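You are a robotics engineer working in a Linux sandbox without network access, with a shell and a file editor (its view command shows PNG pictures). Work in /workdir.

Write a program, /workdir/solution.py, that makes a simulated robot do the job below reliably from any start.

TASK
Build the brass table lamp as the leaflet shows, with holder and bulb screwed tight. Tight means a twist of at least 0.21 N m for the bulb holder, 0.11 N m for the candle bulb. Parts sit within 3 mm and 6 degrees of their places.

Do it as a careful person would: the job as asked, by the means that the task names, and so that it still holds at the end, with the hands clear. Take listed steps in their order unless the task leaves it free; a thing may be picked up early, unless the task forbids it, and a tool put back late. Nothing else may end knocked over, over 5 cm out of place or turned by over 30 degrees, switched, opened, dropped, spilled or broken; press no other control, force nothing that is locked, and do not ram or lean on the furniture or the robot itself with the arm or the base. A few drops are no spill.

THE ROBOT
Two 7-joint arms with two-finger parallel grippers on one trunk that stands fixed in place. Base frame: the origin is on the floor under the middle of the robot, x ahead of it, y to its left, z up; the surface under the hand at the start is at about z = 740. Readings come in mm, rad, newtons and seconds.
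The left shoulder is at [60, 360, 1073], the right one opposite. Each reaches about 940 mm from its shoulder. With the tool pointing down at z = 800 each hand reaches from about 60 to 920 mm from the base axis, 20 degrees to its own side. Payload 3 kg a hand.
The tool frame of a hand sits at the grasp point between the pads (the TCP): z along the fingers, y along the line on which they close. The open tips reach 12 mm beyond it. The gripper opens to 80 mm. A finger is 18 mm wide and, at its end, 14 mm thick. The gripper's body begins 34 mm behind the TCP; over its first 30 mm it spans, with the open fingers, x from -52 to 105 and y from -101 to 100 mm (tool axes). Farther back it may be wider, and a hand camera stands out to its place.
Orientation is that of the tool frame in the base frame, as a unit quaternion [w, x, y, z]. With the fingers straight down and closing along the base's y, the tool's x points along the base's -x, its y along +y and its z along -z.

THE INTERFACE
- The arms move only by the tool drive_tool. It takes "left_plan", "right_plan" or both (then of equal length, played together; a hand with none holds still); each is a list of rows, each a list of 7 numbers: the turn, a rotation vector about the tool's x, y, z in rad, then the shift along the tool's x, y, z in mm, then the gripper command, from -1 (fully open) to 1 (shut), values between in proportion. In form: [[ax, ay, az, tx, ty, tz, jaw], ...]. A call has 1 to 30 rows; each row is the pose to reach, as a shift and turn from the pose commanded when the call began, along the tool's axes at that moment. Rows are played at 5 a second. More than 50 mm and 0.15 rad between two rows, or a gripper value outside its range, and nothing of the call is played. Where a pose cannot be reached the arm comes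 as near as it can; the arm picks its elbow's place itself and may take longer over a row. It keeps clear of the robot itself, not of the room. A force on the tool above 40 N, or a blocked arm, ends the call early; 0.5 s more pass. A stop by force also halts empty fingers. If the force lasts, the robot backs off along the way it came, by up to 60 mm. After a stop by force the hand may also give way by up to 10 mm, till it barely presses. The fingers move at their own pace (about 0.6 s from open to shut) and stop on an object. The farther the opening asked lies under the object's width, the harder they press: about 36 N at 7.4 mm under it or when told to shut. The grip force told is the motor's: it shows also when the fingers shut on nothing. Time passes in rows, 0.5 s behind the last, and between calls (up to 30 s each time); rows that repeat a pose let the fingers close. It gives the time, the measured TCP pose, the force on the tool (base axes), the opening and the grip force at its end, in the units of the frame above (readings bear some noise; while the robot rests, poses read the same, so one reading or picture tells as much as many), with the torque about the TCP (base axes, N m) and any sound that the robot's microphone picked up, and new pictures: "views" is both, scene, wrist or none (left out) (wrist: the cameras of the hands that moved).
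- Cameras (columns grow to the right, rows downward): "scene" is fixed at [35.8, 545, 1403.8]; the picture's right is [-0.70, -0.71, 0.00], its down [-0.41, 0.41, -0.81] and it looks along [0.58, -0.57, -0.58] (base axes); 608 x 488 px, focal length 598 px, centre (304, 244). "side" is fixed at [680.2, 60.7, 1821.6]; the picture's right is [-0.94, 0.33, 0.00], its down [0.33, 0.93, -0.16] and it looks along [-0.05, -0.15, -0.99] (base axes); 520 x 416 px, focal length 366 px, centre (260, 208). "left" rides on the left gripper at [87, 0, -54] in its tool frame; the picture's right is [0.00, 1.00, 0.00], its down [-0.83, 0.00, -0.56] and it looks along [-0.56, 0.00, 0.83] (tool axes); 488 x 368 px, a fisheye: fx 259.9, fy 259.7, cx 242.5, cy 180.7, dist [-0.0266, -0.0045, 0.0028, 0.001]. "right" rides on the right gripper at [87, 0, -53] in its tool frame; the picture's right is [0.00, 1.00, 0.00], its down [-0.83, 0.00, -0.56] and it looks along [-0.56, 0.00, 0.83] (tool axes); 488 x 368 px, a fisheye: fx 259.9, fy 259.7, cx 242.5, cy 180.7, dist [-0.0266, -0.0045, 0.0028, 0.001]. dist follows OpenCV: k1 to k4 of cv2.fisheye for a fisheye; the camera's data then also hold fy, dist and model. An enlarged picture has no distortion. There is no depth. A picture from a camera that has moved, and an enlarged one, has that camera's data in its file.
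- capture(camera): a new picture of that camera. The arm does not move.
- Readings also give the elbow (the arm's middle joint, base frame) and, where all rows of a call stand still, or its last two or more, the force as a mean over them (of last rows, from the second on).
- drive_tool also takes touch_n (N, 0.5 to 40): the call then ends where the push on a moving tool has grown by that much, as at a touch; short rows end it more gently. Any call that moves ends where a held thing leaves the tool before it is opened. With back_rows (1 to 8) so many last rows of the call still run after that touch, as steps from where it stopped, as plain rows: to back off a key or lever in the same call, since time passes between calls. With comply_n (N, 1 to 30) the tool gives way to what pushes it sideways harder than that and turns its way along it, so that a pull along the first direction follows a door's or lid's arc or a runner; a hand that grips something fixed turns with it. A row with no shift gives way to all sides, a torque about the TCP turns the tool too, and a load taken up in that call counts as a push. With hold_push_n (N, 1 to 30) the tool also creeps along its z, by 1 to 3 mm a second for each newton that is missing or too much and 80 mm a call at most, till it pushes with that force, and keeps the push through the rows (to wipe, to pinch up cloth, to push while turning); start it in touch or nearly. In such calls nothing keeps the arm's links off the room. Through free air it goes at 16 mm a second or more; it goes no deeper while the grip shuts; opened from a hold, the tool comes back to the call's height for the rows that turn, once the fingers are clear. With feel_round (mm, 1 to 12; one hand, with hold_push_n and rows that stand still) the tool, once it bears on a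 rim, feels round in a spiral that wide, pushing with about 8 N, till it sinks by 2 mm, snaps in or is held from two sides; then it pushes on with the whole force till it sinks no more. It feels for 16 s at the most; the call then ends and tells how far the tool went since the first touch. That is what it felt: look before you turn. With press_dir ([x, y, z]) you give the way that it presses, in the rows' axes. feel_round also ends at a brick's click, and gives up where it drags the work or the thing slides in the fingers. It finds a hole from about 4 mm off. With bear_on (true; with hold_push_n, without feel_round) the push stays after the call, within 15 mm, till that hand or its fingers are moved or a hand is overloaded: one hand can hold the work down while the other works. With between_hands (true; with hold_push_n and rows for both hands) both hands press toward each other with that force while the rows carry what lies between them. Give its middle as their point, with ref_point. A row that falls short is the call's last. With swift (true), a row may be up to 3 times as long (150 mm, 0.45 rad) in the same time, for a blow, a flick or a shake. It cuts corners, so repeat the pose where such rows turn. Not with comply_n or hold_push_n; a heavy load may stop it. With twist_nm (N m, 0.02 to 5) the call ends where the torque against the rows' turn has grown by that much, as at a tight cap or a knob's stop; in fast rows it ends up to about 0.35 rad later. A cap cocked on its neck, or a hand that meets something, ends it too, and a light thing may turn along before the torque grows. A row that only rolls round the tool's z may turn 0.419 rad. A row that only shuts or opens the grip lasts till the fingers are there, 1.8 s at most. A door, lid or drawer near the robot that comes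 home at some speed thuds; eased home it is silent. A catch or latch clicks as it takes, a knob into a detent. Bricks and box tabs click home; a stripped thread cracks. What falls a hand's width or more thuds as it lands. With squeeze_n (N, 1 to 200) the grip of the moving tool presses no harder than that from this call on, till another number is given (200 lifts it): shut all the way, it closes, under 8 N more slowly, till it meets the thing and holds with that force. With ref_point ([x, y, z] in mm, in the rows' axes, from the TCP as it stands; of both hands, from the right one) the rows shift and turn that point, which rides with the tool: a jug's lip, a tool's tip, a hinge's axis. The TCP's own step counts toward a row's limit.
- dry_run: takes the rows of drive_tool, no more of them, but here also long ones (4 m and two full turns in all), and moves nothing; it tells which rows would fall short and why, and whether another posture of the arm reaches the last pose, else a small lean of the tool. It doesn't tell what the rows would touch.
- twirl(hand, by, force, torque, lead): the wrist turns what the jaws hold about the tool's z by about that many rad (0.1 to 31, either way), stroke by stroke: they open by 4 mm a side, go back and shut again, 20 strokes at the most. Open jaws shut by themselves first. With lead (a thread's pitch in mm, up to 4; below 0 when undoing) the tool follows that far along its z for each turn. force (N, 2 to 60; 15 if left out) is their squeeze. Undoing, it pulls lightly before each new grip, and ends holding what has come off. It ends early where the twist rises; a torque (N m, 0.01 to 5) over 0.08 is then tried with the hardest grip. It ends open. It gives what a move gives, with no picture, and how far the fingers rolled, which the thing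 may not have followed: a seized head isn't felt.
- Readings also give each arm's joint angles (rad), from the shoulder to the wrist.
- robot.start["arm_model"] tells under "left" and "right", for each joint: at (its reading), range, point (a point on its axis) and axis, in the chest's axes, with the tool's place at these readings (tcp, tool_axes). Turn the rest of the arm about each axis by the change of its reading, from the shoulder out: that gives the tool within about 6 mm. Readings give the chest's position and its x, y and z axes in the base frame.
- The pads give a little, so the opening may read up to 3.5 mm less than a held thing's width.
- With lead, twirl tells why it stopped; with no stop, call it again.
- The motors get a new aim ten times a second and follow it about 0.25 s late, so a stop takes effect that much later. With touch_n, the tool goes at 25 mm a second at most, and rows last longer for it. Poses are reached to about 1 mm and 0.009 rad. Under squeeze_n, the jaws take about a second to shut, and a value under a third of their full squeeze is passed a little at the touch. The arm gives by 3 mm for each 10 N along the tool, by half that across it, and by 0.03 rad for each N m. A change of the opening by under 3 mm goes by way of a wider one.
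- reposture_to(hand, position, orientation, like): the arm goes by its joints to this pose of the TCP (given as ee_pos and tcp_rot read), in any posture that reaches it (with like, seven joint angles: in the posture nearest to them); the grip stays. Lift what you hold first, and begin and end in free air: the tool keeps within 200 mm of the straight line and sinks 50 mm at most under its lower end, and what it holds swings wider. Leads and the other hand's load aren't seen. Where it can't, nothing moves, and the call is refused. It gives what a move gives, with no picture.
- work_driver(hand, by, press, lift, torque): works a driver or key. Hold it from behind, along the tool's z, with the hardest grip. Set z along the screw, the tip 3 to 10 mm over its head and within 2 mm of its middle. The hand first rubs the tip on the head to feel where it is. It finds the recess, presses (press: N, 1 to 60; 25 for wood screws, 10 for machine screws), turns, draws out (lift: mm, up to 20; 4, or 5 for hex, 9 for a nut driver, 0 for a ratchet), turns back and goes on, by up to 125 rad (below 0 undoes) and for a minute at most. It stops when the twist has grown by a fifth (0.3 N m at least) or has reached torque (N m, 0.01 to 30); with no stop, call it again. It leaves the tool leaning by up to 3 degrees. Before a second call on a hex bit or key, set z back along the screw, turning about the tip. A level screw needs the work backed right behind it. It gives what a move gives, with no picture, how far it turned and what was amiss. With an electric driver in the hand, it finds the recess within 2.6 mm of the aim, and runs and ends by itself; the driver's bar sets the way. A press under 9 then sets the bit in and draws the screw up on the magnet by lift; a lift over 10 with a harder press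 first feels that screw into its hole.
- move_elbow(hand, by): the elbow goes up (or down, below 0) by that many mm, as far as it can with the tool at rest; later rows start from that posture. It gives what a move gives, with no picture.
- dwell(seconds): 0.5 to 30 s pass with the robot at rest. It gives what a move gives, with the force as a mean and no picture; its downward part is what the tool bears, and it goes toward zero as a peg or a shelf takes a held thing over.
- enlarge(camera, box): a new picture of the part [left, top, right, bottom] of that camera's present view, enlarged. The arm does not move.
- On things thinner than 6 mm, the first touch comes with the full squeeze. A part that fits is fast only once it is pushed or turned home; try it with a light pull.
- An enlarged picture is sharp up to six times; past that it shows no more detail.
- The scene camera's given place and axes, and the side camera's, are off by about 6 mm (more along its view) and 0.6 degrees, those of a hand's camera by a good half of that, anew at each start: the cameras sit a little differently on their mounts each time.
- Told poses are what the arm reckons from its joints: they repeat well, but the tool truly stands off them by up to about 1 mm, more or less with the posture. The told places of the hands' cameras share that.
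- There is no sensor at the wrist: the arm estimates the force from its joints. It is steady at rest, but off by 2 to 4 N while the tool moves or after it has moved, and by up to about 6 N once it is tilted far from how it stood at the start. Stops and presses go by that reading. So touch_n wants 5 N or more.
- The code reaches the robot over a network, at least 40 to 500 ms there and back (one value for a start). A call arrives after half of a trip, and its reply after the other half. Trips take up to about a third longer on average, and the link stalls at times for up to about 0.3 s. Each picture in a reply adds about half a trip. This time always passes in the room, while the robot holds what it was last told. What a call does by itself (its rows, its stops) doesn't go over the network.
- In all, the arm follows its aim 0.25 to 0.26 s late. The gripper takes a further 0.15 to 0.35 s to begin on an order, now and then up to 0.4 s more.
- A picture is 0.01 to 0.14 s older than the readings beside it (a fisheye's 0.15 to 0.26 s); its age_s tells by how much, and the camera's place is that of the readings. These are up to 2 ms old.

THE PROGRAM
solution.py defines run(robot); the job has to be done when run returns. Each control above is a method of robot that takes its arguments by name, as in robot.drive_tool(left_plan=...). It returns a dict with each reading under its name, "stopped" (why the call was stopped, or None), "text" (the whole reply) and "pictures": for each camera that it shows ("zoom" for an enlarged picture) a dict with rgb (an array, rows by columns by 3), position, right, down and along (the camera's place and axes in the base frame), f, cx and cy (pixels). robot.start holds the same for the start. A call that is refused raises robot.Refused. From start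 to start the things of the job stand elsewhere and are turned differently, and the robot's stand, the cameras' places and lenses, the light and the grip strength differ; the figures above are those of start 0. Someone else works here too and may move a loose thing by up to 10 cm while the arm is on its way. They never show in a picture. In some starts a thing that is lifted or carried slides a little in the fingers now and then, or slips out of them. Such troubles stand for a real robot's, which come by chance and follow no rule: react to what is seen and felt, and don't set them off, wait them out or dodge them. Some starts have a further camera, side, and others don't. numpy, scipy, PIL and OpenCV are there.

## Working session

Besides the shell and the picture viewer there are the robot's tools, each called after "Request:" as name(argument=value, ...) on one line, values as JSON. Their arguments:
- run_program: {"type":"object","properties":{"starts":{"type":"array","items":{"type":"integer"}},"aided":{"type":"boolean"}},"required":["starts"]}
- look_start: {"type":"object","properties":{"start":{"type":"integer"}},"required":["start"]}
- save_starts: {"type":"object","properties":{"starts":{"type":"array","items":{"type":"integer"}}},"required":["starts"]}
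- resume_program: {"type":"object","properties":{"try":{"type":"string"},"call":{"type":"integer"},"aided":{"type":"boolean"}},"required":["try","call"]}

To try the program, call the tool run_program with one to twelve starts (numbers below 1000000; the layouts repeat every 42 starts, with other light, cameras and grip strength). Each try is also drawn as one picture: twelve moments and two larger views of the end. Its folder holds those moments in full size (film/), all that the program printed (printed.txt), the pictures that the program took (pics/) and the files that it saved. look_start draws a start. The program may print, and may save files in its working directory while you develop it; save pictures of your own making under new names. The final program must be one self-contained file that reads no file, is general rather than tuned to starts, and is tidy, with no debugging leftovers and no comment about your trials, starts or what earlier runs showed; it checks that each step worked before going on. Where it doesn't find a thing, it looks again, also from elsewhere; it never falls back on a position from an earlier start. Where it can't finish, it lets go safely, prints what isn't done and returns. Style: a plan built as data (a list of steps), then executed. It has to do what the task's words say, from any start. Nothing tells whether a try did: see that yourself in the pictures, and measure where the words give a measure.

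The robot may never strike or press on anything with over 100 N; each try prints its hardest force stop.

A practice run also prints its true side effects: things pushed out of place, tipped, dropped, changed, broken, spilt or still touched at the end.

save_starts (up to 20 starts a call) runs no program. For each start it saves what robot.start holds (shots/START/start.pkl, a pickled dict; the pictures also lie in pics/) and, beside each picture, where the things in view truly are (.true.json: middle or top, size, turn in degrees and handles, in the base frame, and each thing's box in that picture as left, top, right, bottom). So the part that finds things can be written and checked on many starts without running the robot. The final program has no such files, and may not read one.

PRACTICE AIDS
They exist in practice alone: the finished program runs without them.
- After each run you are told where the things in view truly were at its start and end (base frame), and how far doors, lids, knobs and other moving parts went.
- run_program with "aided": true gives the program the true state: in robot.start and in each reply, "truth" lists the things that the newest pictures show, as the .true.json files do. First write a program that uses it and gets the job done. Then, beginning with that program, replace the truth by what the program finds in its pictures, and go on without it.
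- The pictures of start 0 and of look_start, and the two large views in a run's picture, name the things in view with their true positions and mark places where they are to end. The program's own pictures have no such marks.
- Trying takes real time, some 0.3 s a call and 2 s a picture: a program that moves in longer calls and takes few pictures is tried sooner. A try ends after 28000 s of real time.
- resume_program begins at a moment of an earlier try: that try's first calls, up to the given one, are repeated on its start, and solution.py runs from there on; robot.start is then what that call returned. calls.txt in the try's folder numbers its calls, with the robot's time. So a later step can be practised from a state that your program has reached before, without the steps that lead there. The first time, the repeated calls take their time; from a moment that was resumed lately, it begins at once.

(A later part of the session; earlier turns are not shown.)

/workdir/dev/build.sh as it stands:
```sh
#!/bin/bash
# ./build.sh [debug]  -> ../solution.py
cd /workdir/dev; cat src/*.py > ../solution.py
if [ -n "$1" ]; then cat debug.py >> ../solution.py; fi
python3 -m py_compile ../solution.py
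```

```bash
cd /workdir/dev; sed -n 331,600p src/60_work.py; cat src/70_run.py
```

```text
        self.poses[part] = hand.pose * hand.grip.held
        hand.open(hand.grip.opening)
        hand.move(hand.pose.shifted(40 * Z), 12)

    def put_down(self, hand):
        """Put the held part on a free place of the table."""
        for goal in self.table_goals(hand.grip.part, hand.pose.p):
            pose = self.choose_placing(hand, goal)
            if pose:
                target = pose * hand.grip.held
                self.go(hand, goal.above(hand.grip, pose))
                self.measure_grip(hand)
                pose = hand.holding_at(target)
                hand.move(pose.shifted(10 * Z))
                if not hand.sink(pose.shifted(-1.5 * Z), 7):
                    raise Trouble(f"the {hand.grip.part.name} met something above the table")
                return self.let_go(hand)
        raise Trouble(f"there is no place to put the {hand.grip.part.name} down")

    # Mounting parts

    def seat(self, step):
        return self.poses[FOOT].shifted(step.seat * Z)

    def lamp_goals(self, step):
        """How a part may be put on the lamp. One that is to be screwed is best held from straight above."""
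        rod = ROD_TOP - step.seat if step.part in RINGS else 0
        goal = Goal([(0, self.seat(step))], self.outline(*self.lamp)[:, 2].max() + 20, 95,
                    min(rod - 20, 80), rod, tuple(self.lamp))
        return [replace(goal, lean=3.5), goal] if step.thread else [goal]

    def fetch(self, step):
        """Get the step's part into a hand that can mount it as it holds it.

        Give that hand and the pose in which it is to let the part go.
        """
        part = step.part
        for _ in range(8):
            hand = self.laden_hand()
            if not hand:
                self.locate(part)
                if not self.take(part, self.lamp_goals(step) + self.table_goals(part, self.poses[part].p)):
                    self.make_room(part)
                continue
            pose = hand.grip.part is part and self.choose_placing(hand, self.lamp_goals(step)[-1])
            if pose:
                return hand, pose
            self.put_down(hand)
        raise Trouble(f"no grip on the {part.name} suits")

    def note_foot(self, views, hand=None):
        """Note where close views show the foot; look for it all over the worktop if they do not."""
        known, screens = self.poses[FOOT], self.screens(FOOT, hand)
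        for shift in [0 * X] + [far * heading(yaw) for far in (10, 20) for yaw in range(0, 360, 600 // far)]:
            fit = fit_pose(views, FOOT.shape, known.shifted(shift), WIDE + FINE, standing(TABLE), screens)
            if fit.score > 0.3:
                return self.note(FOOT, fit.pose)
        views = self.survey()
        for fit in self.search(views, FOOT, known.p, anywhere=True)[:1]:
            self.note(FOOT, fit.pose)
        self.recheck(views, self.unmounted(but=FOOT))
        raise Trouble("the foot is not where it was")

    def measure_foot(self, hand, hover):
        """See where the foot is now, from as near to the hovering pose as the hand's load allows.

        If it seems to have stayed where it was, the new sight and the earlier ones count alike.
        """
        known, sidesteps = self.poses[FOOT], np.array([0, -100, 100, -160, 160]) + 45 * self.elsewhere
        yaws = [(2, yaw) for yaw in range(-90, 91, 45)]
        options = [(abs(aside) / 60, hover.shifted(aside * hover.R[:, 1])) for aside in sidesteps]
        options += viewpoints(hand, known.p + 50 * Z, yaws, sidesteps)
        self.go(hand, self.choose_view(hand, FOOT, options) or hover)
        self.note_foot([hand.close_view(self.outline(FOOT), 10)], hand)
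        moved = self.poses[FOOT].p - known.p
        if np.linalg.norm(moved) < 3.5:
            self.note(FOOT, known.shifted(moved / 2))

    def lower_onto_lamp(self, step):
        """Bring the step's part over the lamp and lower it as far as it goes. Give the hand that holds it."""
        hand, pose = self.fetch(step)
        goal, seat = self.lamp_goals(step)[-1], self.seat(step)
        hover, rise = goal.above(hand.grip, pose), (pose * hand.grip.held).p[2] - seat.p[2]
        self.delivered = True
        self.measure_foot(hand, hover)
        self.go(hand, hover.shifted(self.seat(step).p - seat.p))
        self.measure_grip(hand)
        seated = hand.holding_at(self.seat(step))
        rise = max(rise, goal.least_rise(hand.grip))
        end = seated.p[2] + rise + (step.thread.play if step.thread else 0)
        hand.settle(goal.above(hand.grip, seated).shifted(-14 * Z))
        beyond = 3 if rise < 1 else 0
        for last in (False, True):
            down = hand.sink(Pose(np.r_[hand.pose.p[:2], end - beyond], hand.pose.R), beyond + 3)
            if down or (hand.pose * hand.grip.held).p[2] < seat.p[2] + goal.rod - 10:
                return hand
            if not last:
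                hand.feel_in()
        raise Trouble(f"the {step.part.name} does not go down into place")

    def offset(self, step):
        """By how many millimetres and degrees the step's part is off its place."""
        pose = self.poses[step.part]
        seated = self.seat(step).outward(step.part.shape.middle)
        return np.linalg.norm(self.middle(step.part) - seated), angle(pose.axis, Z)

    def inspect(self, step):
        """See where on the lamp the step's part is, if it is there at all. Tell whether it is in place."""
        part, views = step.part, []
        point = self.poses[FOOT].p + 0.6 * (step.seat + part.shape.height) * Z
        hand = min(self.hands, key=lambda hand: np.linalg.norm(hand.pose.p - point))
        for sides in ((-45, 45), (-100, 0, 100)):
            self.poses[part] = self.seat(step)
            for _ in self.look_round(hand, part, sides, point):
                views.append(hand.close_view(self.outline(FOOT, part), 10))
            self.note_foot(views)
            known = self.poses[FOOT]
            foot = fit_pose(views, FOOT.shape, known, FINE, standing(TABLE, 0.1), self.screens(FOOT))
            fit = fit_mounted(views, part.shape, self.seat(step), self.screens(part))
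            self.poses[part] = fit.pose.shifted(known.p - foot.pose.p)
            off, lean = self.offset(step)
            if fit.score > RECOGNISED and off < step.leeway and lean < 4.5:
                self.poses[part] = self.seat(step)
                return True
        if fit.score < RECOGNISED or not self.on_lamp(part):
            del self.poses[part]
        return False

    def recall(self, step):
        """Look at the lamp if an attempt may have left the step's part there. Tell whether it is in place."""
        placed = self.delivered and not self.laden_hand() and self.inspect(step)
        self.delivered = False
        return placed

    def accept(self, step):
        self.lamp.append(step.part)
        self.delivered = self.spun = False

    def put_on(self, step):
        if not self.recall(step):
            self.let_go(self.lower_onto_lamp(step))
            if not self.inspect(step):
                raise Trouble(f"the {step.part.name} is not in its place")
        self.accept(step)

    def on_thread(self, step):
        """Whether the step's part stands with its lower end on its thread, however far it is screwed."""
        if step.part not in self.poses:
            return False
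        x, y, z = self.seat(step).inward(self.poses[step.part].p)
        return np.hypot(x, y) < 4 and z < step.thread.play + 3 and angle(self.poses[step.part].axis, Z) < 12

    def grip_on_thread(self, step):
        """Get the step's part onto its thread and into a hand that holds it from straight above."""
        part = step.part
        self.recall(step)
        if not self.on_thread(step):
            hand = self.lower_onto_lamp(step)
            if hand.grip.axial:
                return hand
            self.let_go(hand)
            self.inspect(step)
            if not self.on_thread(step):
                raise Trouble(f"the {part.name} does not stay on its thread")
        self.delivered = True
        self.poses[part] = self.poses[FOOT].shifted((self.poses[part].p[2] - TABLE) * Z)
        hand = self.grasp(part, self.lamp_goals(step)[:1], loose=False)
        if not hand:
            raise Trouble(f"there is no way to grip the {part.name} on the lamp")
        return hand

    def screw_in(self, step):
        """Spin a part home and tighten it. If only the tightening failed last time, do just that anew."""
        part, thread = step.part, step.thread
        hand = self.grip_on_thread(step)
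        grip, self.poses[part] = hand.grip, hand.pose * hand.grip.held
        if self.spun:
            hand.open(grip.opening)
        elif not any(hand.twirl(15, thread.lead, thread.tight + 0.04) for _ in range(3)):
            raise Trouble(f"the {part.name} does not come home")
        self.spun = not self.spun
        twist = hand.tighten(grip, thread.nudge, thread.tight + 0.25)
        hand.move(hand.pose.shifted(40 * Z), 12)
        if twist < thread.tight + 0.08 or not self.inspect(step):
            raise Trouble(f"the {part.name} is not tight in its place")
        print(f"The {part.name} is tight at {twist:.2f} N m.")
        self.accept(step)

    def clear_away(self, _step=None):
        for hand in self.hands:
            self.park(hand)

    # Carrying out the plan

    def back_off(self):
        """Raise the hands clear of the things and take them to rest."""
        for hand in self.hands:
            if hand.pose.p[2] < 1000:
                hand.follow(hand.way(hand.pose, hand.pose.shifted(max(900 - hand.pose.p[2], 30) * Z), 20))
        self.clear_away()

    def do(self, step):
        """Carry out a step, trying again after a trouble. Tell whether it is done."""
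        for elsewhere in ATTEMPTS:
            self.elsewhere = elsewhere
            try:
                self.back_off()
                step.action(self, step)
                return True
            except (Trouble, np.linalg.LinAlgError) as trouble:
                print(f"{step.title}: {trouble}.")
        return False

    def give_up(self):
        """Put down whatever is held and take the hands away."""
        for _ in range(3):
            with suppress(Trouble):
                self.back_off()
                if self.laden_hand():
                    self.put_down(self.laden_hand())
                return self.clear_away()


PLAN = [
    Step("Find the foot and the parts", Workshop.get_bearings),
    Step("Slide the collar onto the rod", Workshop.put_on, COLLAR, 24),
    Step("Slide the column on, narrow end up", Workshop.put_on, COLUMN, 46),
    Step("Slide the bead on", Workshop.put_on, BEAD, 102),
    Step("Slide the sleeve on", Workshop.put_on, SLEEVE, 128),
    Step("Slide the cup on, open side up", Workshop.put_on, CUP, 148),
    Step("Screw the bulb holder tight", Workshop.screw_in, HOLDER, 152, Thread(1.25, 4.7, 0.21, 3)),
    Step("Screw the bulb tight", Workshop.screw_in, BULB, 176, Thread(2.9, 9.0, 0.11, 2)),
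    Step("Stand the chimney in the cup", Workshop.put_on, CHIMNEY, 152),
    Step("Set the shade on the chimney", Workshop.put_on, SHADE, 194, leeway=1.9),
    Step("Take the hands away", Workshop.clear_away),
]


def run(robot):
    workshop = Workshop(robot)
    for number, step in enumerate(PLAN):
        if not workshop.do(step):
            workshop.give_up()
            print("Not done: " + "; ".join(left.title for left in PLAN[number:]) + ".")
            return
    print("The lamp is built.")
```

```bash
cd /workdir/dev; ./build.sh; cp ../solution.py v3_solution.py; md5sum ../solution.py; grep -n "open(\|pickle\|truth\|debug" ../solution.py | grep -v "hand.open\|self.open\|def open"
```

```text
8d2d6f1c540285d1330e2b64196e515e  ../solution.py
```

Request:
run_program(starts=[273,275,279,281,282,285,286,287,290,292,252,267], aided=false)

```text
start 273: the program ran to its end; ended at 1120 s after 588 calls; force stops 0; side effects: none; picture: runs/035_start273/film.png
truly, at the start (base frame, mm): lamp foot middle [464.0, 48.0, 821.0], turned -3.0 degrees; lamp collar middle [685.0, 229.0, 751.0], turned -117.0 degrees; fluted column middle [568.0, 227.0, 778.0], turned -112.0 degrees; china bead middle [345.0, 80.0, 753.0], turned 165.0 degrees; wooden sleeve middle [684.0, 114.0, 750.0], turned 94.0 degrees; brass cup middle [350.0, -125.0, 747.0], turned 116.0 degrees; glass chimney middle [596.0, 58.0, 796.0], turned 12.0 degrees; pleated shade middle [706.0, -263.0, 793.0], turned 98.0 degrees; bulb holder middle [710.0, -131.0, 770.0], turned 166.0 degrees; candle bulb middle [688.0, -35.0, 775.0], turned -65.0 degrees; parts board middle [597.0, -159.0, 754.0], turned -93.0 degrees; peg board middle [550.0, 254.0, 751.0], turned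 -90.0 degrees; leaflet middle [868.0, 148.0, 873.0], turned -95.0 degrees
truly, at the end (base frame, mm): lamp foot middle [474.0, 98.0, 821.0], turned -6.0 degrees; lamp collar middle [475.0, 98.0, 775.0], turned -149.0 degrees; fluted column middle [474.0, 98.0, 814.0], turned -134.0 degrees; china bead middle [474.0, 98.0, 855.0], turned 164.0 degrees; wooden sleeve middle [475.0, 98.0, 878.0], turned 120.0 degrees; brass cup middle [474.0, 98.0, 895.0], turned 133.0 degrees; glass chimney middle [475.0, 98.0, 948.0], turned 2.0 degrees; pleated shade middle [475.0, 98.0, 981.0], turned 88.0 degrees; bulb holder middle [474.0, 98.0, 912.0], turned 162.0 degrees; candle bulb middle [474.0, 98.0, 951.0], turned -46.0 degrees; peg board middle [550.0, 254.0, 751.0], turned -90.0 degrees
Find the foot and the parts: the foot is not where it was.
The bulb holder is tight at 0.48 N m.
The bulb is tight at 0.39 N m.
Set the shade on the chimney: the shade has slipped from the fingers.
The lamp is built.

start 275: the program ran to its end; ended at 1138 s after 561 calls; force stops 0; side effects: none; picture: runs/035_start275/film.png
truly, at the start (base frame, mm): lamp foot middle [660.0, -96.0, 821.0], turned -111.0 degrees; lamp collar middle [688.0, 247.0, 751.0], turned 102.0 degrees; fluted column middle [397.0, 80.0, 768.0], turned 126.0 degrees; china bead middle [457.0, 6.0, 753.0], turned -172.0 degrees; wooden sleeve middle [489.0, 73.0, 750.0], turned -170.0 degrees; brass cup middle [499.0, -146.0, 747.0], turned 46.0 degrees; glass chimney middle [454.0, -232.0, 796.0], turned 168.0 degrees; pleated shade middle [703.0, -400.0, 797.0], turned 32.0 degrees; bulb holder middle [422.0, -413.0, 760.0], turned 108.0 degrees; candle bulb middle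 [715.0, -263.0, 785.0], turned -177.0 degrees; parts board middle [653.0, -321.0, 754.0], turned -87.0 degrees; peg board middle [600.0, 100.0, 751.0], turned -90.0 degrees; leaflet middle [928.0, 5.0, 873.0], turned -99.0 degrees
truly, at the end (base frame, mm): lamp foot middle [659.0, -97.0, 821.0], turned -117.0 degrees; lamp collar middle [659.0, -97.0, 775.0], turned 72.0 degrees; fluted column middle [659.0, -97.0, 814.0], turned 77.0 degrees; china bead middle [659.0, -96.0, 855.0], turned 152.0 degrees; wooden sleeve middle [659.0, -96.0, 878.0], turned 93.0 degrees; brass cup middle [659.0, -96.0, 895.0], turned -1.0 degrees; glass chimney middle [659.0, -96.0, 948.0], turned 168.0 degrees; pleated shade middle [660.0, -96.0, 981.0], turned 52.0 degrees; bulb holder middle [659.0, -97.0, 912.0], turned 88.0 degrees; candle bulb middle [659.0, -97.0, 951.0], turned -169.0 degrees
Slide the collar onto the rod: the collar is not where it was.
The bulb holder is tight at 0.40 N m.
The bulb is tight at 0.49 N m.
The lamp is built.

start 279: the program ran to its end; ended at 1036 s after 494 calls; force stops 0; side effects: none; picture: runs/035_start279/film.png
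truly, at the start (base frame, mm): lamp foot middle [667.0, 52.0, 821.0], turned -81.0 degrees; lamp collar middle [801.0, 257.0, 751.0], turned -23.0 degrees; fluted column middle [658.0, 306.0, 778.0], turned -63.0 degrees; china bead middle [530.0, 102.0, 753.0], turned 71.0 degrees; wooden sleeve middle [456.0, 209.0, 750.0], turned 37.0 degrees; brass cup middle [450.0, 4.0, 747.0], turned -162.0 degrees; glass chimney middle [792.0, 117.0, 796.0], turned -15.0 degrees; pleated shade middle [718.0, -156.0, 797.0], turned -128.0 degrees; bulb holder middle [405.0, -114.0, 760.0], turned 31.0 degrees; candle bulb middle [553.0, -275.0, 775.0], turned 172.0 degrees; parts board middle [690.0, -165.0, 754.0], turned -90.0 degrees; peg board middle [650.0, 250.0, 751.0], turned -90.0 degrees; leaflet middle [953.0, 43.0, 873.0], turned -88.0 degrees
truly, at the end (base frame, mm): lamp foot middle [667.0, 53.0, 821.0], turned -82.0 degrees; lamp collar middle [667.0, 52.0, 775.0], turned -55.0 degrees; fluted column middle [668.0, 53.0, 814.0], turned -95.0 degrees; china bead middle [667.0, 52.0, 855.0], turned 60.0 degrees; wooden sleeve middle [668.0, 53.0, 878.0], turned 30.0 degrees; brass cup middle [667.0, 53.0, 895.0], turned -155.0 degrees; glass chimney middle [668.0, 53.0, 948.0], turned 15.0 degrees; pleated shade middle [668.0, 54.0, 981.0], turned -108.0 degrees; bulb holder middle [667.0, 53.0, 912.0], turned 24.0 degrees
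The bulb holder is tight at 0.46 N m.
The bulb is tight at 0.41 N m.
The lamp is built.

start 281: the program ran to its end; ended at 1137 s after 511 calls; force stops 0; side effects: none; picture: runs/035_start281/film.png
truly, at the start (base frame, mm): lamp foot middle [394.0, -62.0, 821.0], turned 179.0 degrees; lamp collar middle [344.0, 206.0, 751.0], turned -14.0 degrees; fluted column middle [748.0, 141.0, 768.0], turned -153.0 degrees; china bead middle [543.0, -37.0, 753.0], turned -98.0 degrees; wooden sleeve middle [425.0, 90.0, 750.0], turned 36.0 degrees; brass cup middle [387.0, -376.0, 747.0], turned 133.0 degrees; glass chimney middle [400.0, -216.0, 796.0], turned 87.0 degrees; pleated shade middle [662.0, -398.0, 797.0], turned -130.0 degrees; bulb holder middle [606.0, -105.0, 760.0], turned 114.0 degrees; candle bulb middle [521.0, -323.0, 785.0], turned -110.0 degrees; peg board middle [550.0, 150.0, 751.0], turned -90.0 degrees; parts board middle [606.0, -292.0, 754.0], turned -89.0 degrees
truly, at the end (base frame, mm): lamp foot middle [393.0, -62.0, 821.0], turned 179.0 degrees; lamp collar middle [394.0, -62.0, 775.0], turned -44.0 degrees; fluted column middle [394.0, -62.0, 814.0], turned 166.0 degrees; china bead middle [393.0, -62.0, 855.0], turned -110.0 degrees; wooden sleeve middle [393.0, -63.0, 878.0], turned 12.0 degrees; brass cup middle [394.0, -61.0, 895.0], turned 175.0 degrees; glass chimney middle [393.0, -62.0, 948.0], turned 97.0 degrees; pleated shade middle [393.0, -62.0, 981.0], turned -90.0 degrees; bulb holder middle [393.0, -62.0, 912.0], turned 91.0 degrees; candle bulb middle [393.0, -62.0, 951.0], turned -81.0 degrees; parts board middle [606.0, -292.0, 754.0], turned -89.0 degrees
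The bulb holder is tight at 0.51 N m.
The bulb is tight at 0.37 N m.
The lamp is built.

start 282: the program ran to its end; ended at 1157 s after 503 calls; force stops 0; side effects: none; picture: runs/035_start282/film.png
truly, at the start (base frame, mm): lamp foot middle [583.0, -52.0, 821.0], turned -87.0 degrees; lamp collar middle [724.0, 312.0, 751.0], turned 114.0 degrees; fluted column middle [743.0, 163.0, 778.0], turned 170.0 degrees; china bead middle [769.0, 28.0, 753.0], turned 107.0 degrees; wooden sleeve middle [584.0, 204.0, 750.0], turned -102.0 degrees; brass cup middle [521.0, -385.0, 747.0], turned 77.0 degrees; glass chimney middle [495.0, -169.0, 796.0], turned -158.0 degrees; pleated shade middle [783.0, -385.0, 794.0], turned 43.0 degrees; bulb holder middle [689.0, -3.0, 760.0], turned -52.0 degrees; candle bulb middle [722.0, -88.0, 775.0], turned -149.0 degrees; parts board middle [746.0, -247.0, 754.0], turned -89.0 degrees; peg board middle [700.0, 150.0, 751.0], turned -90.0 degrees
truly, at the end (base frame, mm): lamp foot middle [583.0, -52.0, 821.0], turned -89.0 degrees; lamp collar middle [583.0, -51.0, 775.0], turned 82.0 degrees; fluted column middle [583.0, -52.0, 814.0], turned 148.0 degrees; china bead middle [584.0, -52.0, 855.0], turned 135.0 degrees; wooden sleeve middle [584.0, -52.0, 878.0], turned -136.0 degrees; brass cup middle [583.0, -52.0, 895.0], turned 114.0 degrees; glass chimney middle [584.0, -52.0, 948.0], turned -148.0 degrees; pleated shade middle [584.0, -52.0, 981.0], turned 32.0 degrees; bulb holder middle [583.0, -52.0, 912.0], turned -71.0 degrees; candle bulb middle [583.0, -52.0, 951.0], turned -112.0 degrees
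The bulb holder is tight at 0.47 N m.
The bulb is tight at 0.39 N m.
The lamp is built.

start 285: the program ran to its end; ended at 1055 s after 514 calls; force stops 0; side effects: none; picture: runs/035_start285/film.png
truly, at the start (base frame, mm): lamp foot middle [560.0, 3.0, 821.0], turned 118.0 degrees; lamp collar middle [798.0, 216.0, 751.0], turned 42.0 degrees; fluted column middle [814.0, 96.0, 768.0], turned -8.0 degrees; china bead middle [452.0, 213.0, 753.0], turned -51.0 degrees; wooden sleeve middle [767.0, 111.0, 750.0], turned -100.0 degrees; brass cup middle [723.0, 11.0, 747.0], turned -136.0 degrees; glass chimney middle [493.0, -177.0, 796.0], turned 134.0 degrees; pleated shade middle [812.0, -346.0, 793.0], turned -54.0 degrees; bulb holder middle [696.0, -98.0, 760.0], turned -8.0 degrees; candle bulb middle [617.0, -370.0, 775.0], turned -115.0 degrees; parts board middle [699.0, -249.0, 754.0], turned -92.0 degrees; peg board middle [650.0, 200.0, 751.0], turned -90.0 degrees
truly, at the end (base frame, mm): lamp foot middle [560.0, 2.0, 821.0], turned 117.0 degrees; lamp collar middle [560.0, 2.0, 775.0], turned 11.0 degrees; fluted column middle [560.0, 2.0, 814.0], turned -59.0 degrees; china bead middle [560.0, 3.0, 855.0], turned -70.0 degrees; wooden sleeve middle [560.0, 2.0, 878.0], turned -121.0 degrees; brass cup middle [560.0, 2.0, 895.0], turned -148.0 degrees; glass chimney middle [560.0, 2.0, 948.0], turned 144.0 degrees; pleated shade middle [560.0, 2.0, 981.0], turned 51.0 degrees; bulb holder middle [560.0, 2.0, 912.0], turned -31.0 degrees; candle bulb middle [560.0, 2.0, 951.0], turned -76.0 degrees
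The bulb holder is tight at 0.52 N m.
The bulb is tight at 0.40 N m.
The lamp is built.

start 286: the program ran to its end; ended at 1131 s after 546 calls; force stops 0; side effects: none; picture: runs/035_start286/film.png
truly, at the start (base frame, mm): lamp foot middle [636.0, -57.0, 821.0], turned -84.0 degrees; lamp collar middle [826.0, 189.0, 751.0], turned -91.0 degrees; fluted column middle [732.0, 173.0, 768.0], turned 116.0 degrees; china bead middle [626.0, 145.0, 763.0], turned -10.0 degrees; wooden sleeve middle [486.0, -1.0, 750.0], turned 70.0 degrees; brass cup middle [483.0, -99.0, 747.0], turned 141.0 degrees; glass chimney middle [640.0, -186.0, 806.0], turned 117.0 degrees; pleated shade middle [789.0, -366.0, 794.0], turned 55.0 degrees; bulb holder middle [751.0, -49.0, 760.0], turned -123.0 degrees; candle bulb middle [621.0, -411.0, 775.0], turned -162.0 degrees; peg board middle [602.0, 163.0, 751.0], turned -90.0 degrees; parts board middle [690.0, -265.0, 754.0], turned -90.0 degrees
truly, at the end (base frame, mm): lamp foot middle [636.0, -57.0, 821.0], turned -85.0 degrees; lamp collar middle [636.0, -57.0, 775.0], turned -133.0 degrees; fluted column middle [636.0, -57.0, 814.0], turned 94.0 degrees; china bead middle [636.0, -57.0, 855.0], turned -23.0 degrees; wooden sleeve middle [636.0, -57.0, 878.0], turned 57.0 degrees; brass cup middle [636.0, -57.0, 895.0], turned 138.0 degrees; glass chimney middle [635.0, -57.0, 948.0], turned 138.0 degrees; pleated shade middle [636.0, -56.0, 981.0], turned 42.0 degrees; bulb holder middle [636.0, -57.0, 912.0], turned -127.0 degrees; candle bulb middle [636.0, -57.0, 951.0], turned -125.0 degrees
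The bulb holder is tight at 0.68 N m.
The bulb is tight at 0.60 N m.
Set the shade on the chimney: the shade is not in its place.
The lamp is built.

start 287: the program ran to its end; ended at 1143 s after 560 calls; force stops 0; side effects: none; picture: runs/035_start287/film.png
truly, at the start (base frame, mm): lamp foot middle [706.0, 65.0, 821.0], turned -10.0 degrees; lamp collar middle [745.0, 230.0, 751.0], turned 168.0 degrees; fluted column middle [455.0, 355.0, 768.0], turned -178.0 degrees; china bead middle [679.0, 375.0, 753.0], turned -40.0 degrees; wooden sleeve middle [510.0, 124.0, 750.0], turned -115.0 degrees; brass cup middle [799.0, -210.0, 754.0], turned -50.0 degrees; glass chimney middle [496.0, -10.0, 796.0], turned 134.0 degrees; pleated shade middle [670.0, -227.0, 797.0], turned -178.0 degrees; bulb holder middle [380.0, -16.0, 760.0], turned -41.0 degrees; candle bulb middle [483.0, -200.0, 775.0], turned -30.0 degrees; peg board middle [600.0, 250.0, 751.0], turned -90.0 degrees; parts board middle [657.0, -171.0, 754.0], turned -90.0 degrees
truly, at the end (base frame, mm): lamp foot middle [706.0, 65.0, 821.0], turned -10.0 degrees; lamp collar middle [706.0, 64.0, 775.0], turned 157.0 degrees; fluted column middle [707.0, 65.0, 814.0], turned 172.0 degrees; china bead middle [707.0, 65.0, 855.0], turned -61.0 degrees; wooden sleeve middle [707.0, 65.0, 878.0], turned -142.0 degrees; brass cup middle [706.0, 64.0, 895.0], turned -90.0 degrees; glass chimney middle [706.0, 65.0, 948.0], turned 164.0 degrees; pleated shade middle [707.0, 64.0, 981.0], turned 158.0 degrees; bulb holder middle [706.0, 65.0, 912.0], turned -29.0 degrees; candle bulb middle [706.0, 65.0, 951.0], turned -22.0 degrees
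Screw the bulb holder tight: the bulb holder is not where it was.
The bulb holder is tight at 0.57 N m.
The bulb is tight at 0.42 N m.
The lamp is built.

start 290: the program ran to its end; ended at 1188 s after 562 calls; force stops 0; side effects: none; picture: runs/035_start290/film.png
truly, at the start (base frame, mm): lamp foot middle [412.0, 24.0, 821.0], turned -30.0 degrees; lamp collar middle [758.0, 170.0, 751.0], turned -157.0 degrees; fluted column middle [483.0, 272.0, 768.0], turned -95.0 degrees; china bead middle [786.0, 276.0, 753.0], turned 163.0 degrees; wooden sleeve middle [462.0, -143.0, 750.0], turned 55.0 degrees; brass cup middle [667.0, -28.0, 747.0], turned 98.0 degrees; glass chimney middle [521.0, -234.0, 806.0], turned -62.0 degrees; pleated shade middle [700.0, -387.0, 795.0], turned 99.0 degrees; bulb holder middle [451.0, -334.0, 760.0], turned -51.0 degrees; candle bulb middle [754.0, -193.0, 785.0], turned 95.0 degrees; peg board middle [600.0, 150.0, 751.0], turned -90.0 degrees; parts board middle [633.0, -267.0, 754.0], turned -90.0 degrees
truly, at the end (base frame, mm): lamp foot middle [412.0, 23.0, 821.0], turned -32.0 degrees; lamp collar middle [412.0, 23.0, 775.0], turned 165.0 degrees; fluted column middle [412.0, 24.0, 814.0], turned -116.0 degrees; china bead middle [412.0, 23.0, 855.0], turned 120.0 degrees; wooden sleeve middle [411.0, 23.0, 878.0], turned -173.0 degrees; brass cup middle [413.0, 23.0, 895.0], turned 125.0 degrees; glass chimney middle [412.0, 23.0, 948.0], turned -22.0 degrees; pleated shade middle [411.0, 24.0, 981.0], turned 112.0 degrees; bulb holder middle [412.0, 23.0, 912.0], turned -36.0 degrees; candle bulb middle [412.0, 23.0, 951.0], turned 135.0 degrees
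Slide the sleeve on: the sleeve is not where it was.
The bulb holder is tight at 0.52 N m.
The bulb is tight at 0.46 N m.
The lamp is built.

start 292: the program ran to its end; ended at 1145 s after 505 calls; force stops 0; side effects: none; picture: runs/035_start292/film.png
truly, at the start (base frame, mm): lamp foot middle [692.0, 7.0, 821.0], turned 157.0 degrees; lamp collar middle [400.0, 76.0, 751.0], turned -109.0 degrees; fluted column middle [721.0, 241.0, 753.0], turned 89.0 degrees; china bead middle [540.0, 282.0, 763.0], turned -33.0 degrees; wooden sleeve middle [763.0, 148.0, 750.0], turned 139.0 degrees; brass cup middle [424.0, -254.0, 757.0], turned 31.0 degrees; glass chimney middle [450.0, -35.0, 796.0], turned -61.0 degrees; pleated shade middle [565.0, -174.0, 797.0], turned -177.0 degrees; bulb holder middle [540.0, 2.0, 760.0], turned -15.0 degrees; candle bulb middle [535.0, -365.0, 775.0], turned -17.0 degrees; parts board middle [545.0, -213.0, 754.0], turned -86.0 degrees; peg board middle [600.0, 200.0, 751.0], turned -90.0 degrees
truly, at the end (base frame, mm): lamp foot middle [692.0, 8.0, 821.0], turned 155.0 degrees; lamp collar middle [692.0, 8.0, 775.0], turned -111.0 degrees; fluted column middle [692.0, 9.0, 814.0], turned -10.0 degrees; china bead middle [691.0, 9.0, 855.0], turned -64.0 degrees; wooden sleeve middle [692.0, 9.0, 878.0], turned 76.0 degrees; brass cup middle [692.0, 8.0, 895.0], turned 19.0 degrees; glass chimney middle [692.0, 8.0, 948.0], turned -51.0 degrees; pleated shade middle [691.0, 8.0, 981.0], turned -167.0 degrees; bulb holder middle [692.0, 8.0, 912.0], turned -4.0 degrees; candle bulb middle [692.0, 8.0, 951.0], turned 22.0 degrees
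The bulb holder is tight at 0.54 N m.
The bulb is tight at 0.38 N m.
The lamp is built.

start 252: the program ran to its end; ended at 1011 s after 495 calls; force stops 0; side effects: none; picture: runs/035_start252/film.png
truly, at the start (base frame, mm): lamp foot middle [567.0, -7.0, 821.0], turned -104.0 degrees; lamp collar middle [473.0, 160.0, 751.0], turned 171.0 degrees; fluted column middle [602.0, 216.0, 778.0], turned -129.0 degrees; china bead middle [705.0, 37.0, 753.0], turned -159.0 degrees; wooden sleeve middle [458.0, -27.0, 750.0], turned 20.0 degrees; brass cup middle [504.0, -339.0, 753.0], turned 123.0 degrees; glass chimney middle [672.0, -172.0, 806.0], turned -173.0 degrees; pleated shade middle [720.0, -299.0, 797.0], turned 104.0 degrees; bulb holder middle [572.0, -221.0, 770.0], turned -39.0 degrees; candle bulb middle [477.0, -132.0, 775.0], turned -179.0 degrees; peg board middle [636.0, 228.0, 751.0], turned -91.0 degrees; parts board middle [648.0, -255.0, 754.0], turned -89.0 degrees; leaflet middle [934.0, 98.0, 873.0], turned -95.0 degrees
truly, at the end (base frame, mm): lamp foot middle [567.0, -8.0, 821.0], turned -106.0 degrees; lamp collar middle [567.0, -8.0, 775.0], turned 165.0 degrees; fluted column middle [567.0, -8.0, 814.0], turned -150.0 degrees; china bead middle [568.0, -8.0, 855.0], turned -162.0 degrees; wooden sleeve middle [567.0, -8.0, 878.0], turned 37.0 degrees; brass cup middle [568.0, -8.0, 895.0], turned -161.0 degrees; glass chimney middle [567.0, -8.0, 948.0], turned -153.0 degrees; pleated shade middle [567.0, -9.0, 981.0], turned 134.0 degrees; bulb holder middle [567.0, -8.0, 912.0], turned -54.0 degrees; candle bulb middle [567.0, -8.0, 951.0], turned -169.0 degrees
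The bulb holder is tight at 0.49 N m.
The bulb is tight at 0.37 N m.
The lamp is built.

start 267: the program ran to its end; ended at 1132 s after 502 calls; force stops 0; side effects: none; picture: runs/035_start267/film.png
truly, at the start (base frame, mm): lamp foot middle [384.0, 58.0, 821.0], turned -23.0 degrees; lamp collar middle [380.0, 201.0, 751.0], turned 85.0 degrees; fluted column middle [666.0, 63.0, 768.0], turned -25.0 degrees; china bead middle [411.0, 346.0, 753.0], turned -113.0 degrees; wooden sleeve middle [681.0, 243.0, 750.0], turned 22.0 degrees; brass cup middle [434.0, -113.0, 747.0], turned 93.0 degrees; glass chimney middle [626.0, 31.0, 765.0], turned 1.0 degrees; pleated shade middle [646.0, -226.0, 797.0], turned 77.0 degrees; bulb holder middle [548.0, 65.0, 760.0], turned 12.0 degrees; candle bulb middle [722.0, -43.0, 775.0], turned -56.0 degrees; parts board middle [590.0, -165.0, 754.0], turned -90.0 degrees; peg board middle [550.0, 250.0, 751.0], turned -90.0 degrees; leaflet middle [870.0, -10.0, 873.0], turned -92.0 degrees
truly, at the end (base frame, mm): lamp foot middle [385.0, 55.0, 821.0], turned -28.0 degrees; lamp collar middle [385.0, 55.0, 775.0], turned 72.0 degrees; fluted column middle [384.0, 55.0, 814.0], turned -106.0 degrees; china bead middle [384.0, 55.0, 855.0], turned -152.0 degrees; wooden sleeve middle [385.0, 55.0, 878.0], turned -4.0 degrees; brass cup middle [385.0, 55.0, 895.0], turned 168.0 degrees; glass chimney middle [385.0, 55.0, 948.0], turned 27.0 degrees; pleated shade middle [385.0, 56.0, 981.0], turned 116.0 degrees; bulb holder middle [385.0, 55.0, 912.0], turned -61.0 degrees; candle bulb middle [385.0, 55.0, 951.0], turned 13.0 degrees; peg board middle [550.0, 250.0, 751.0], turned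 -90.0 degrees
The bulb holder is tight at 0.46 N m.
The bulb is tight at 0.38 N m.
The lamp is built.
```

```bash
cd /workdir; ls runs/035_start273 runs/035_start273/film; cat runs/035_start279/printed.txt
```

```text
runs/035_start273:
calls.txt
film
film.png
pics
printed.txt
solution.py

runs/035_start273/film:
00_0s.png
01_39s.png
02_64s.png
03_104s.png
04_160s.png
05_226s.png
06_323s.png
07_410s.png
08_563s.png
09_885s.png
10_992s.png
11_1120s.png
The bulb holder is tight at 0.46 N m.
The bulb is tight at 0.41 N m.
The lamp is built.
```

View /workdir/runs/035_start279/film.png

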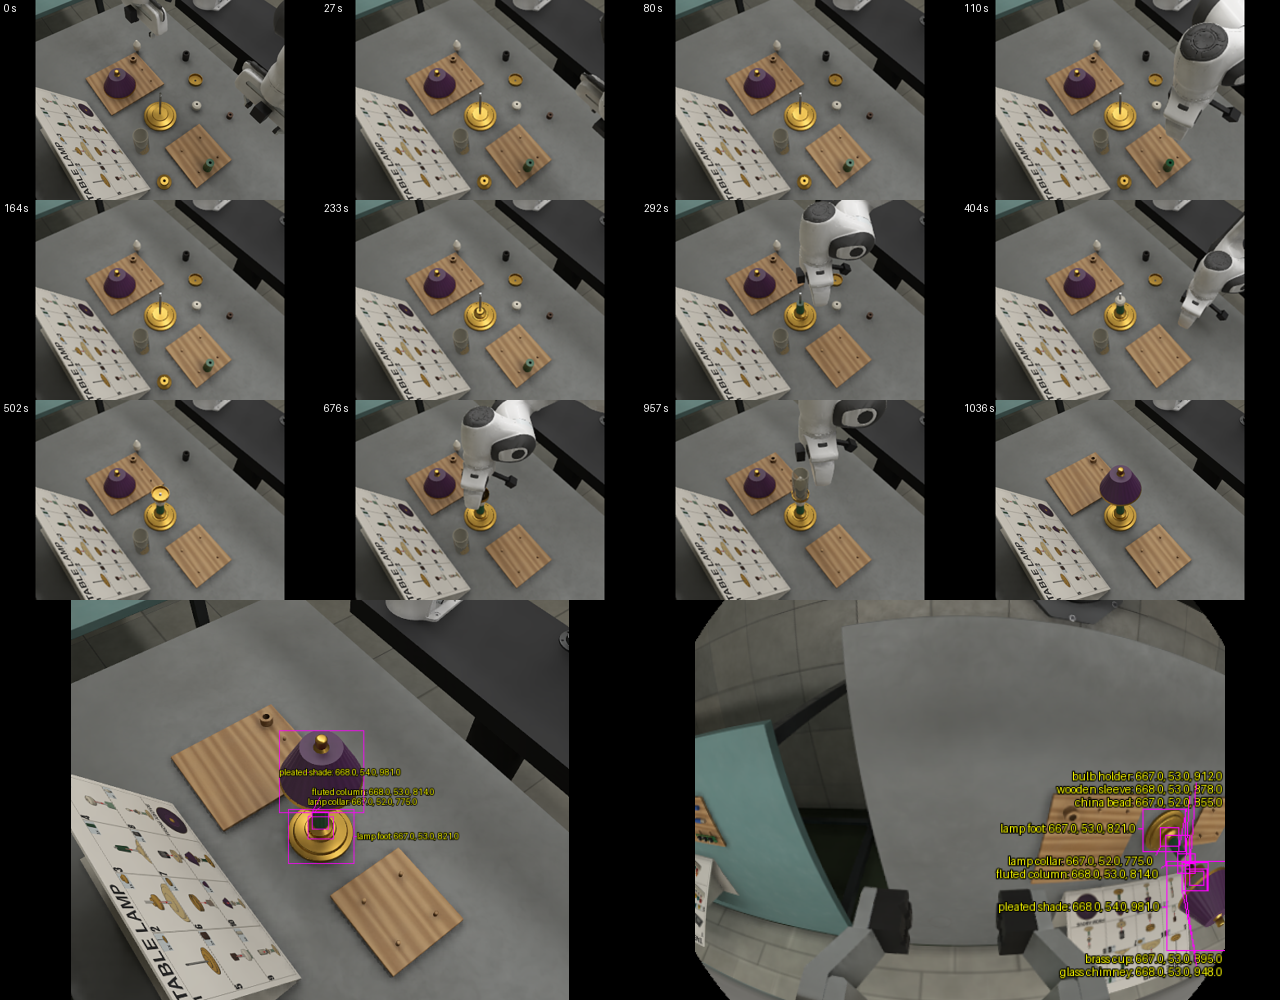

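View /workdir/runs/035_start273/film.png

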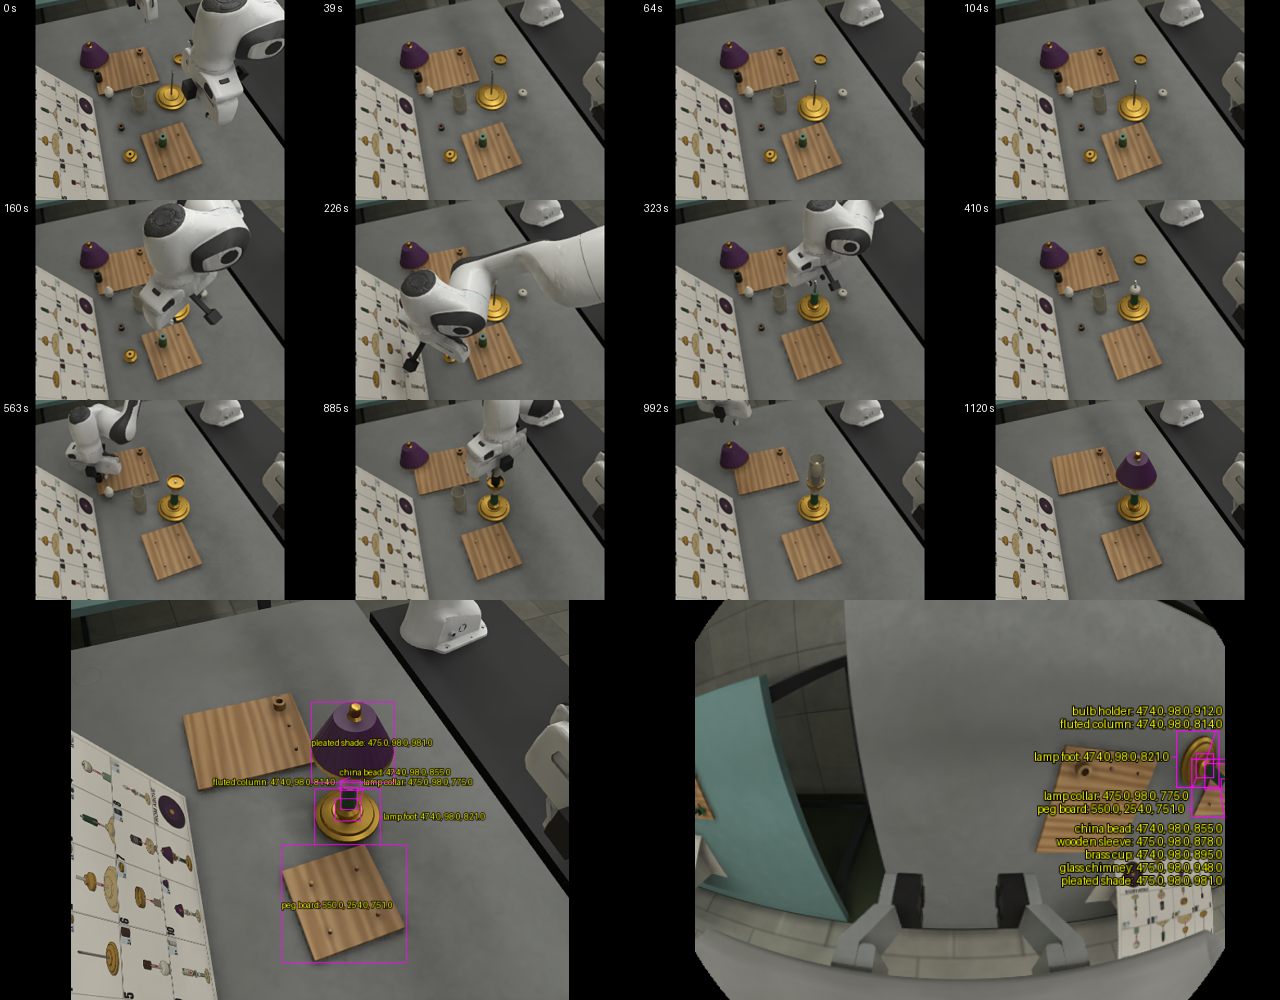

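```bash
cd /workdir; ls runs/035_start279/film; ls runs/035_start279/pics | tail -24; tail -n 75 runs/035_start279/calls.txt | cut -c1-110 | grep -n "enlarge"
```

```text
00_0s.png
01_27s.png
02_80s.png
03_110s.png
04_164s.png
05_233s.png
06_292s.png
07_404s.png
08_502s.png
09_676s.png
10_957s.png
11_1036s.png
500_zoom.json
500_zoom.png
505_zoom.json
505_zoom.png
506_right.json
506_right.png
509_zoom.json
509_zoom.png
510_right.json
510_right.png
513_zoom.json
513_zoom.png
514_right.json
514_right.png
518_zoom.json
518_zoom.png
529_zoom.json
529_zoom.png
531_zoom.json
531_zoom.png
538_zoom.json
538_zoom.png
541_zoom.json
541_zoom.png
3:422 909.1 s enlarge
8:427 923.4 s enlarge
18:437 938.2 s enlarge
20:439 940.3 s enlarge
30:449 957.3 s enlarge
33:452 961.9 s enlarge
38:457 973.3 s enlarge
42:461 978.1 s enlarge
46:465 982.8 s enlarge
51:470 994.8 s enlarge
61:480 1009.7 s enlarge
63:482 1012.8 s enlarge
70:489 1025.1 s enlarge
73:492 1029.6 s enlarge
```

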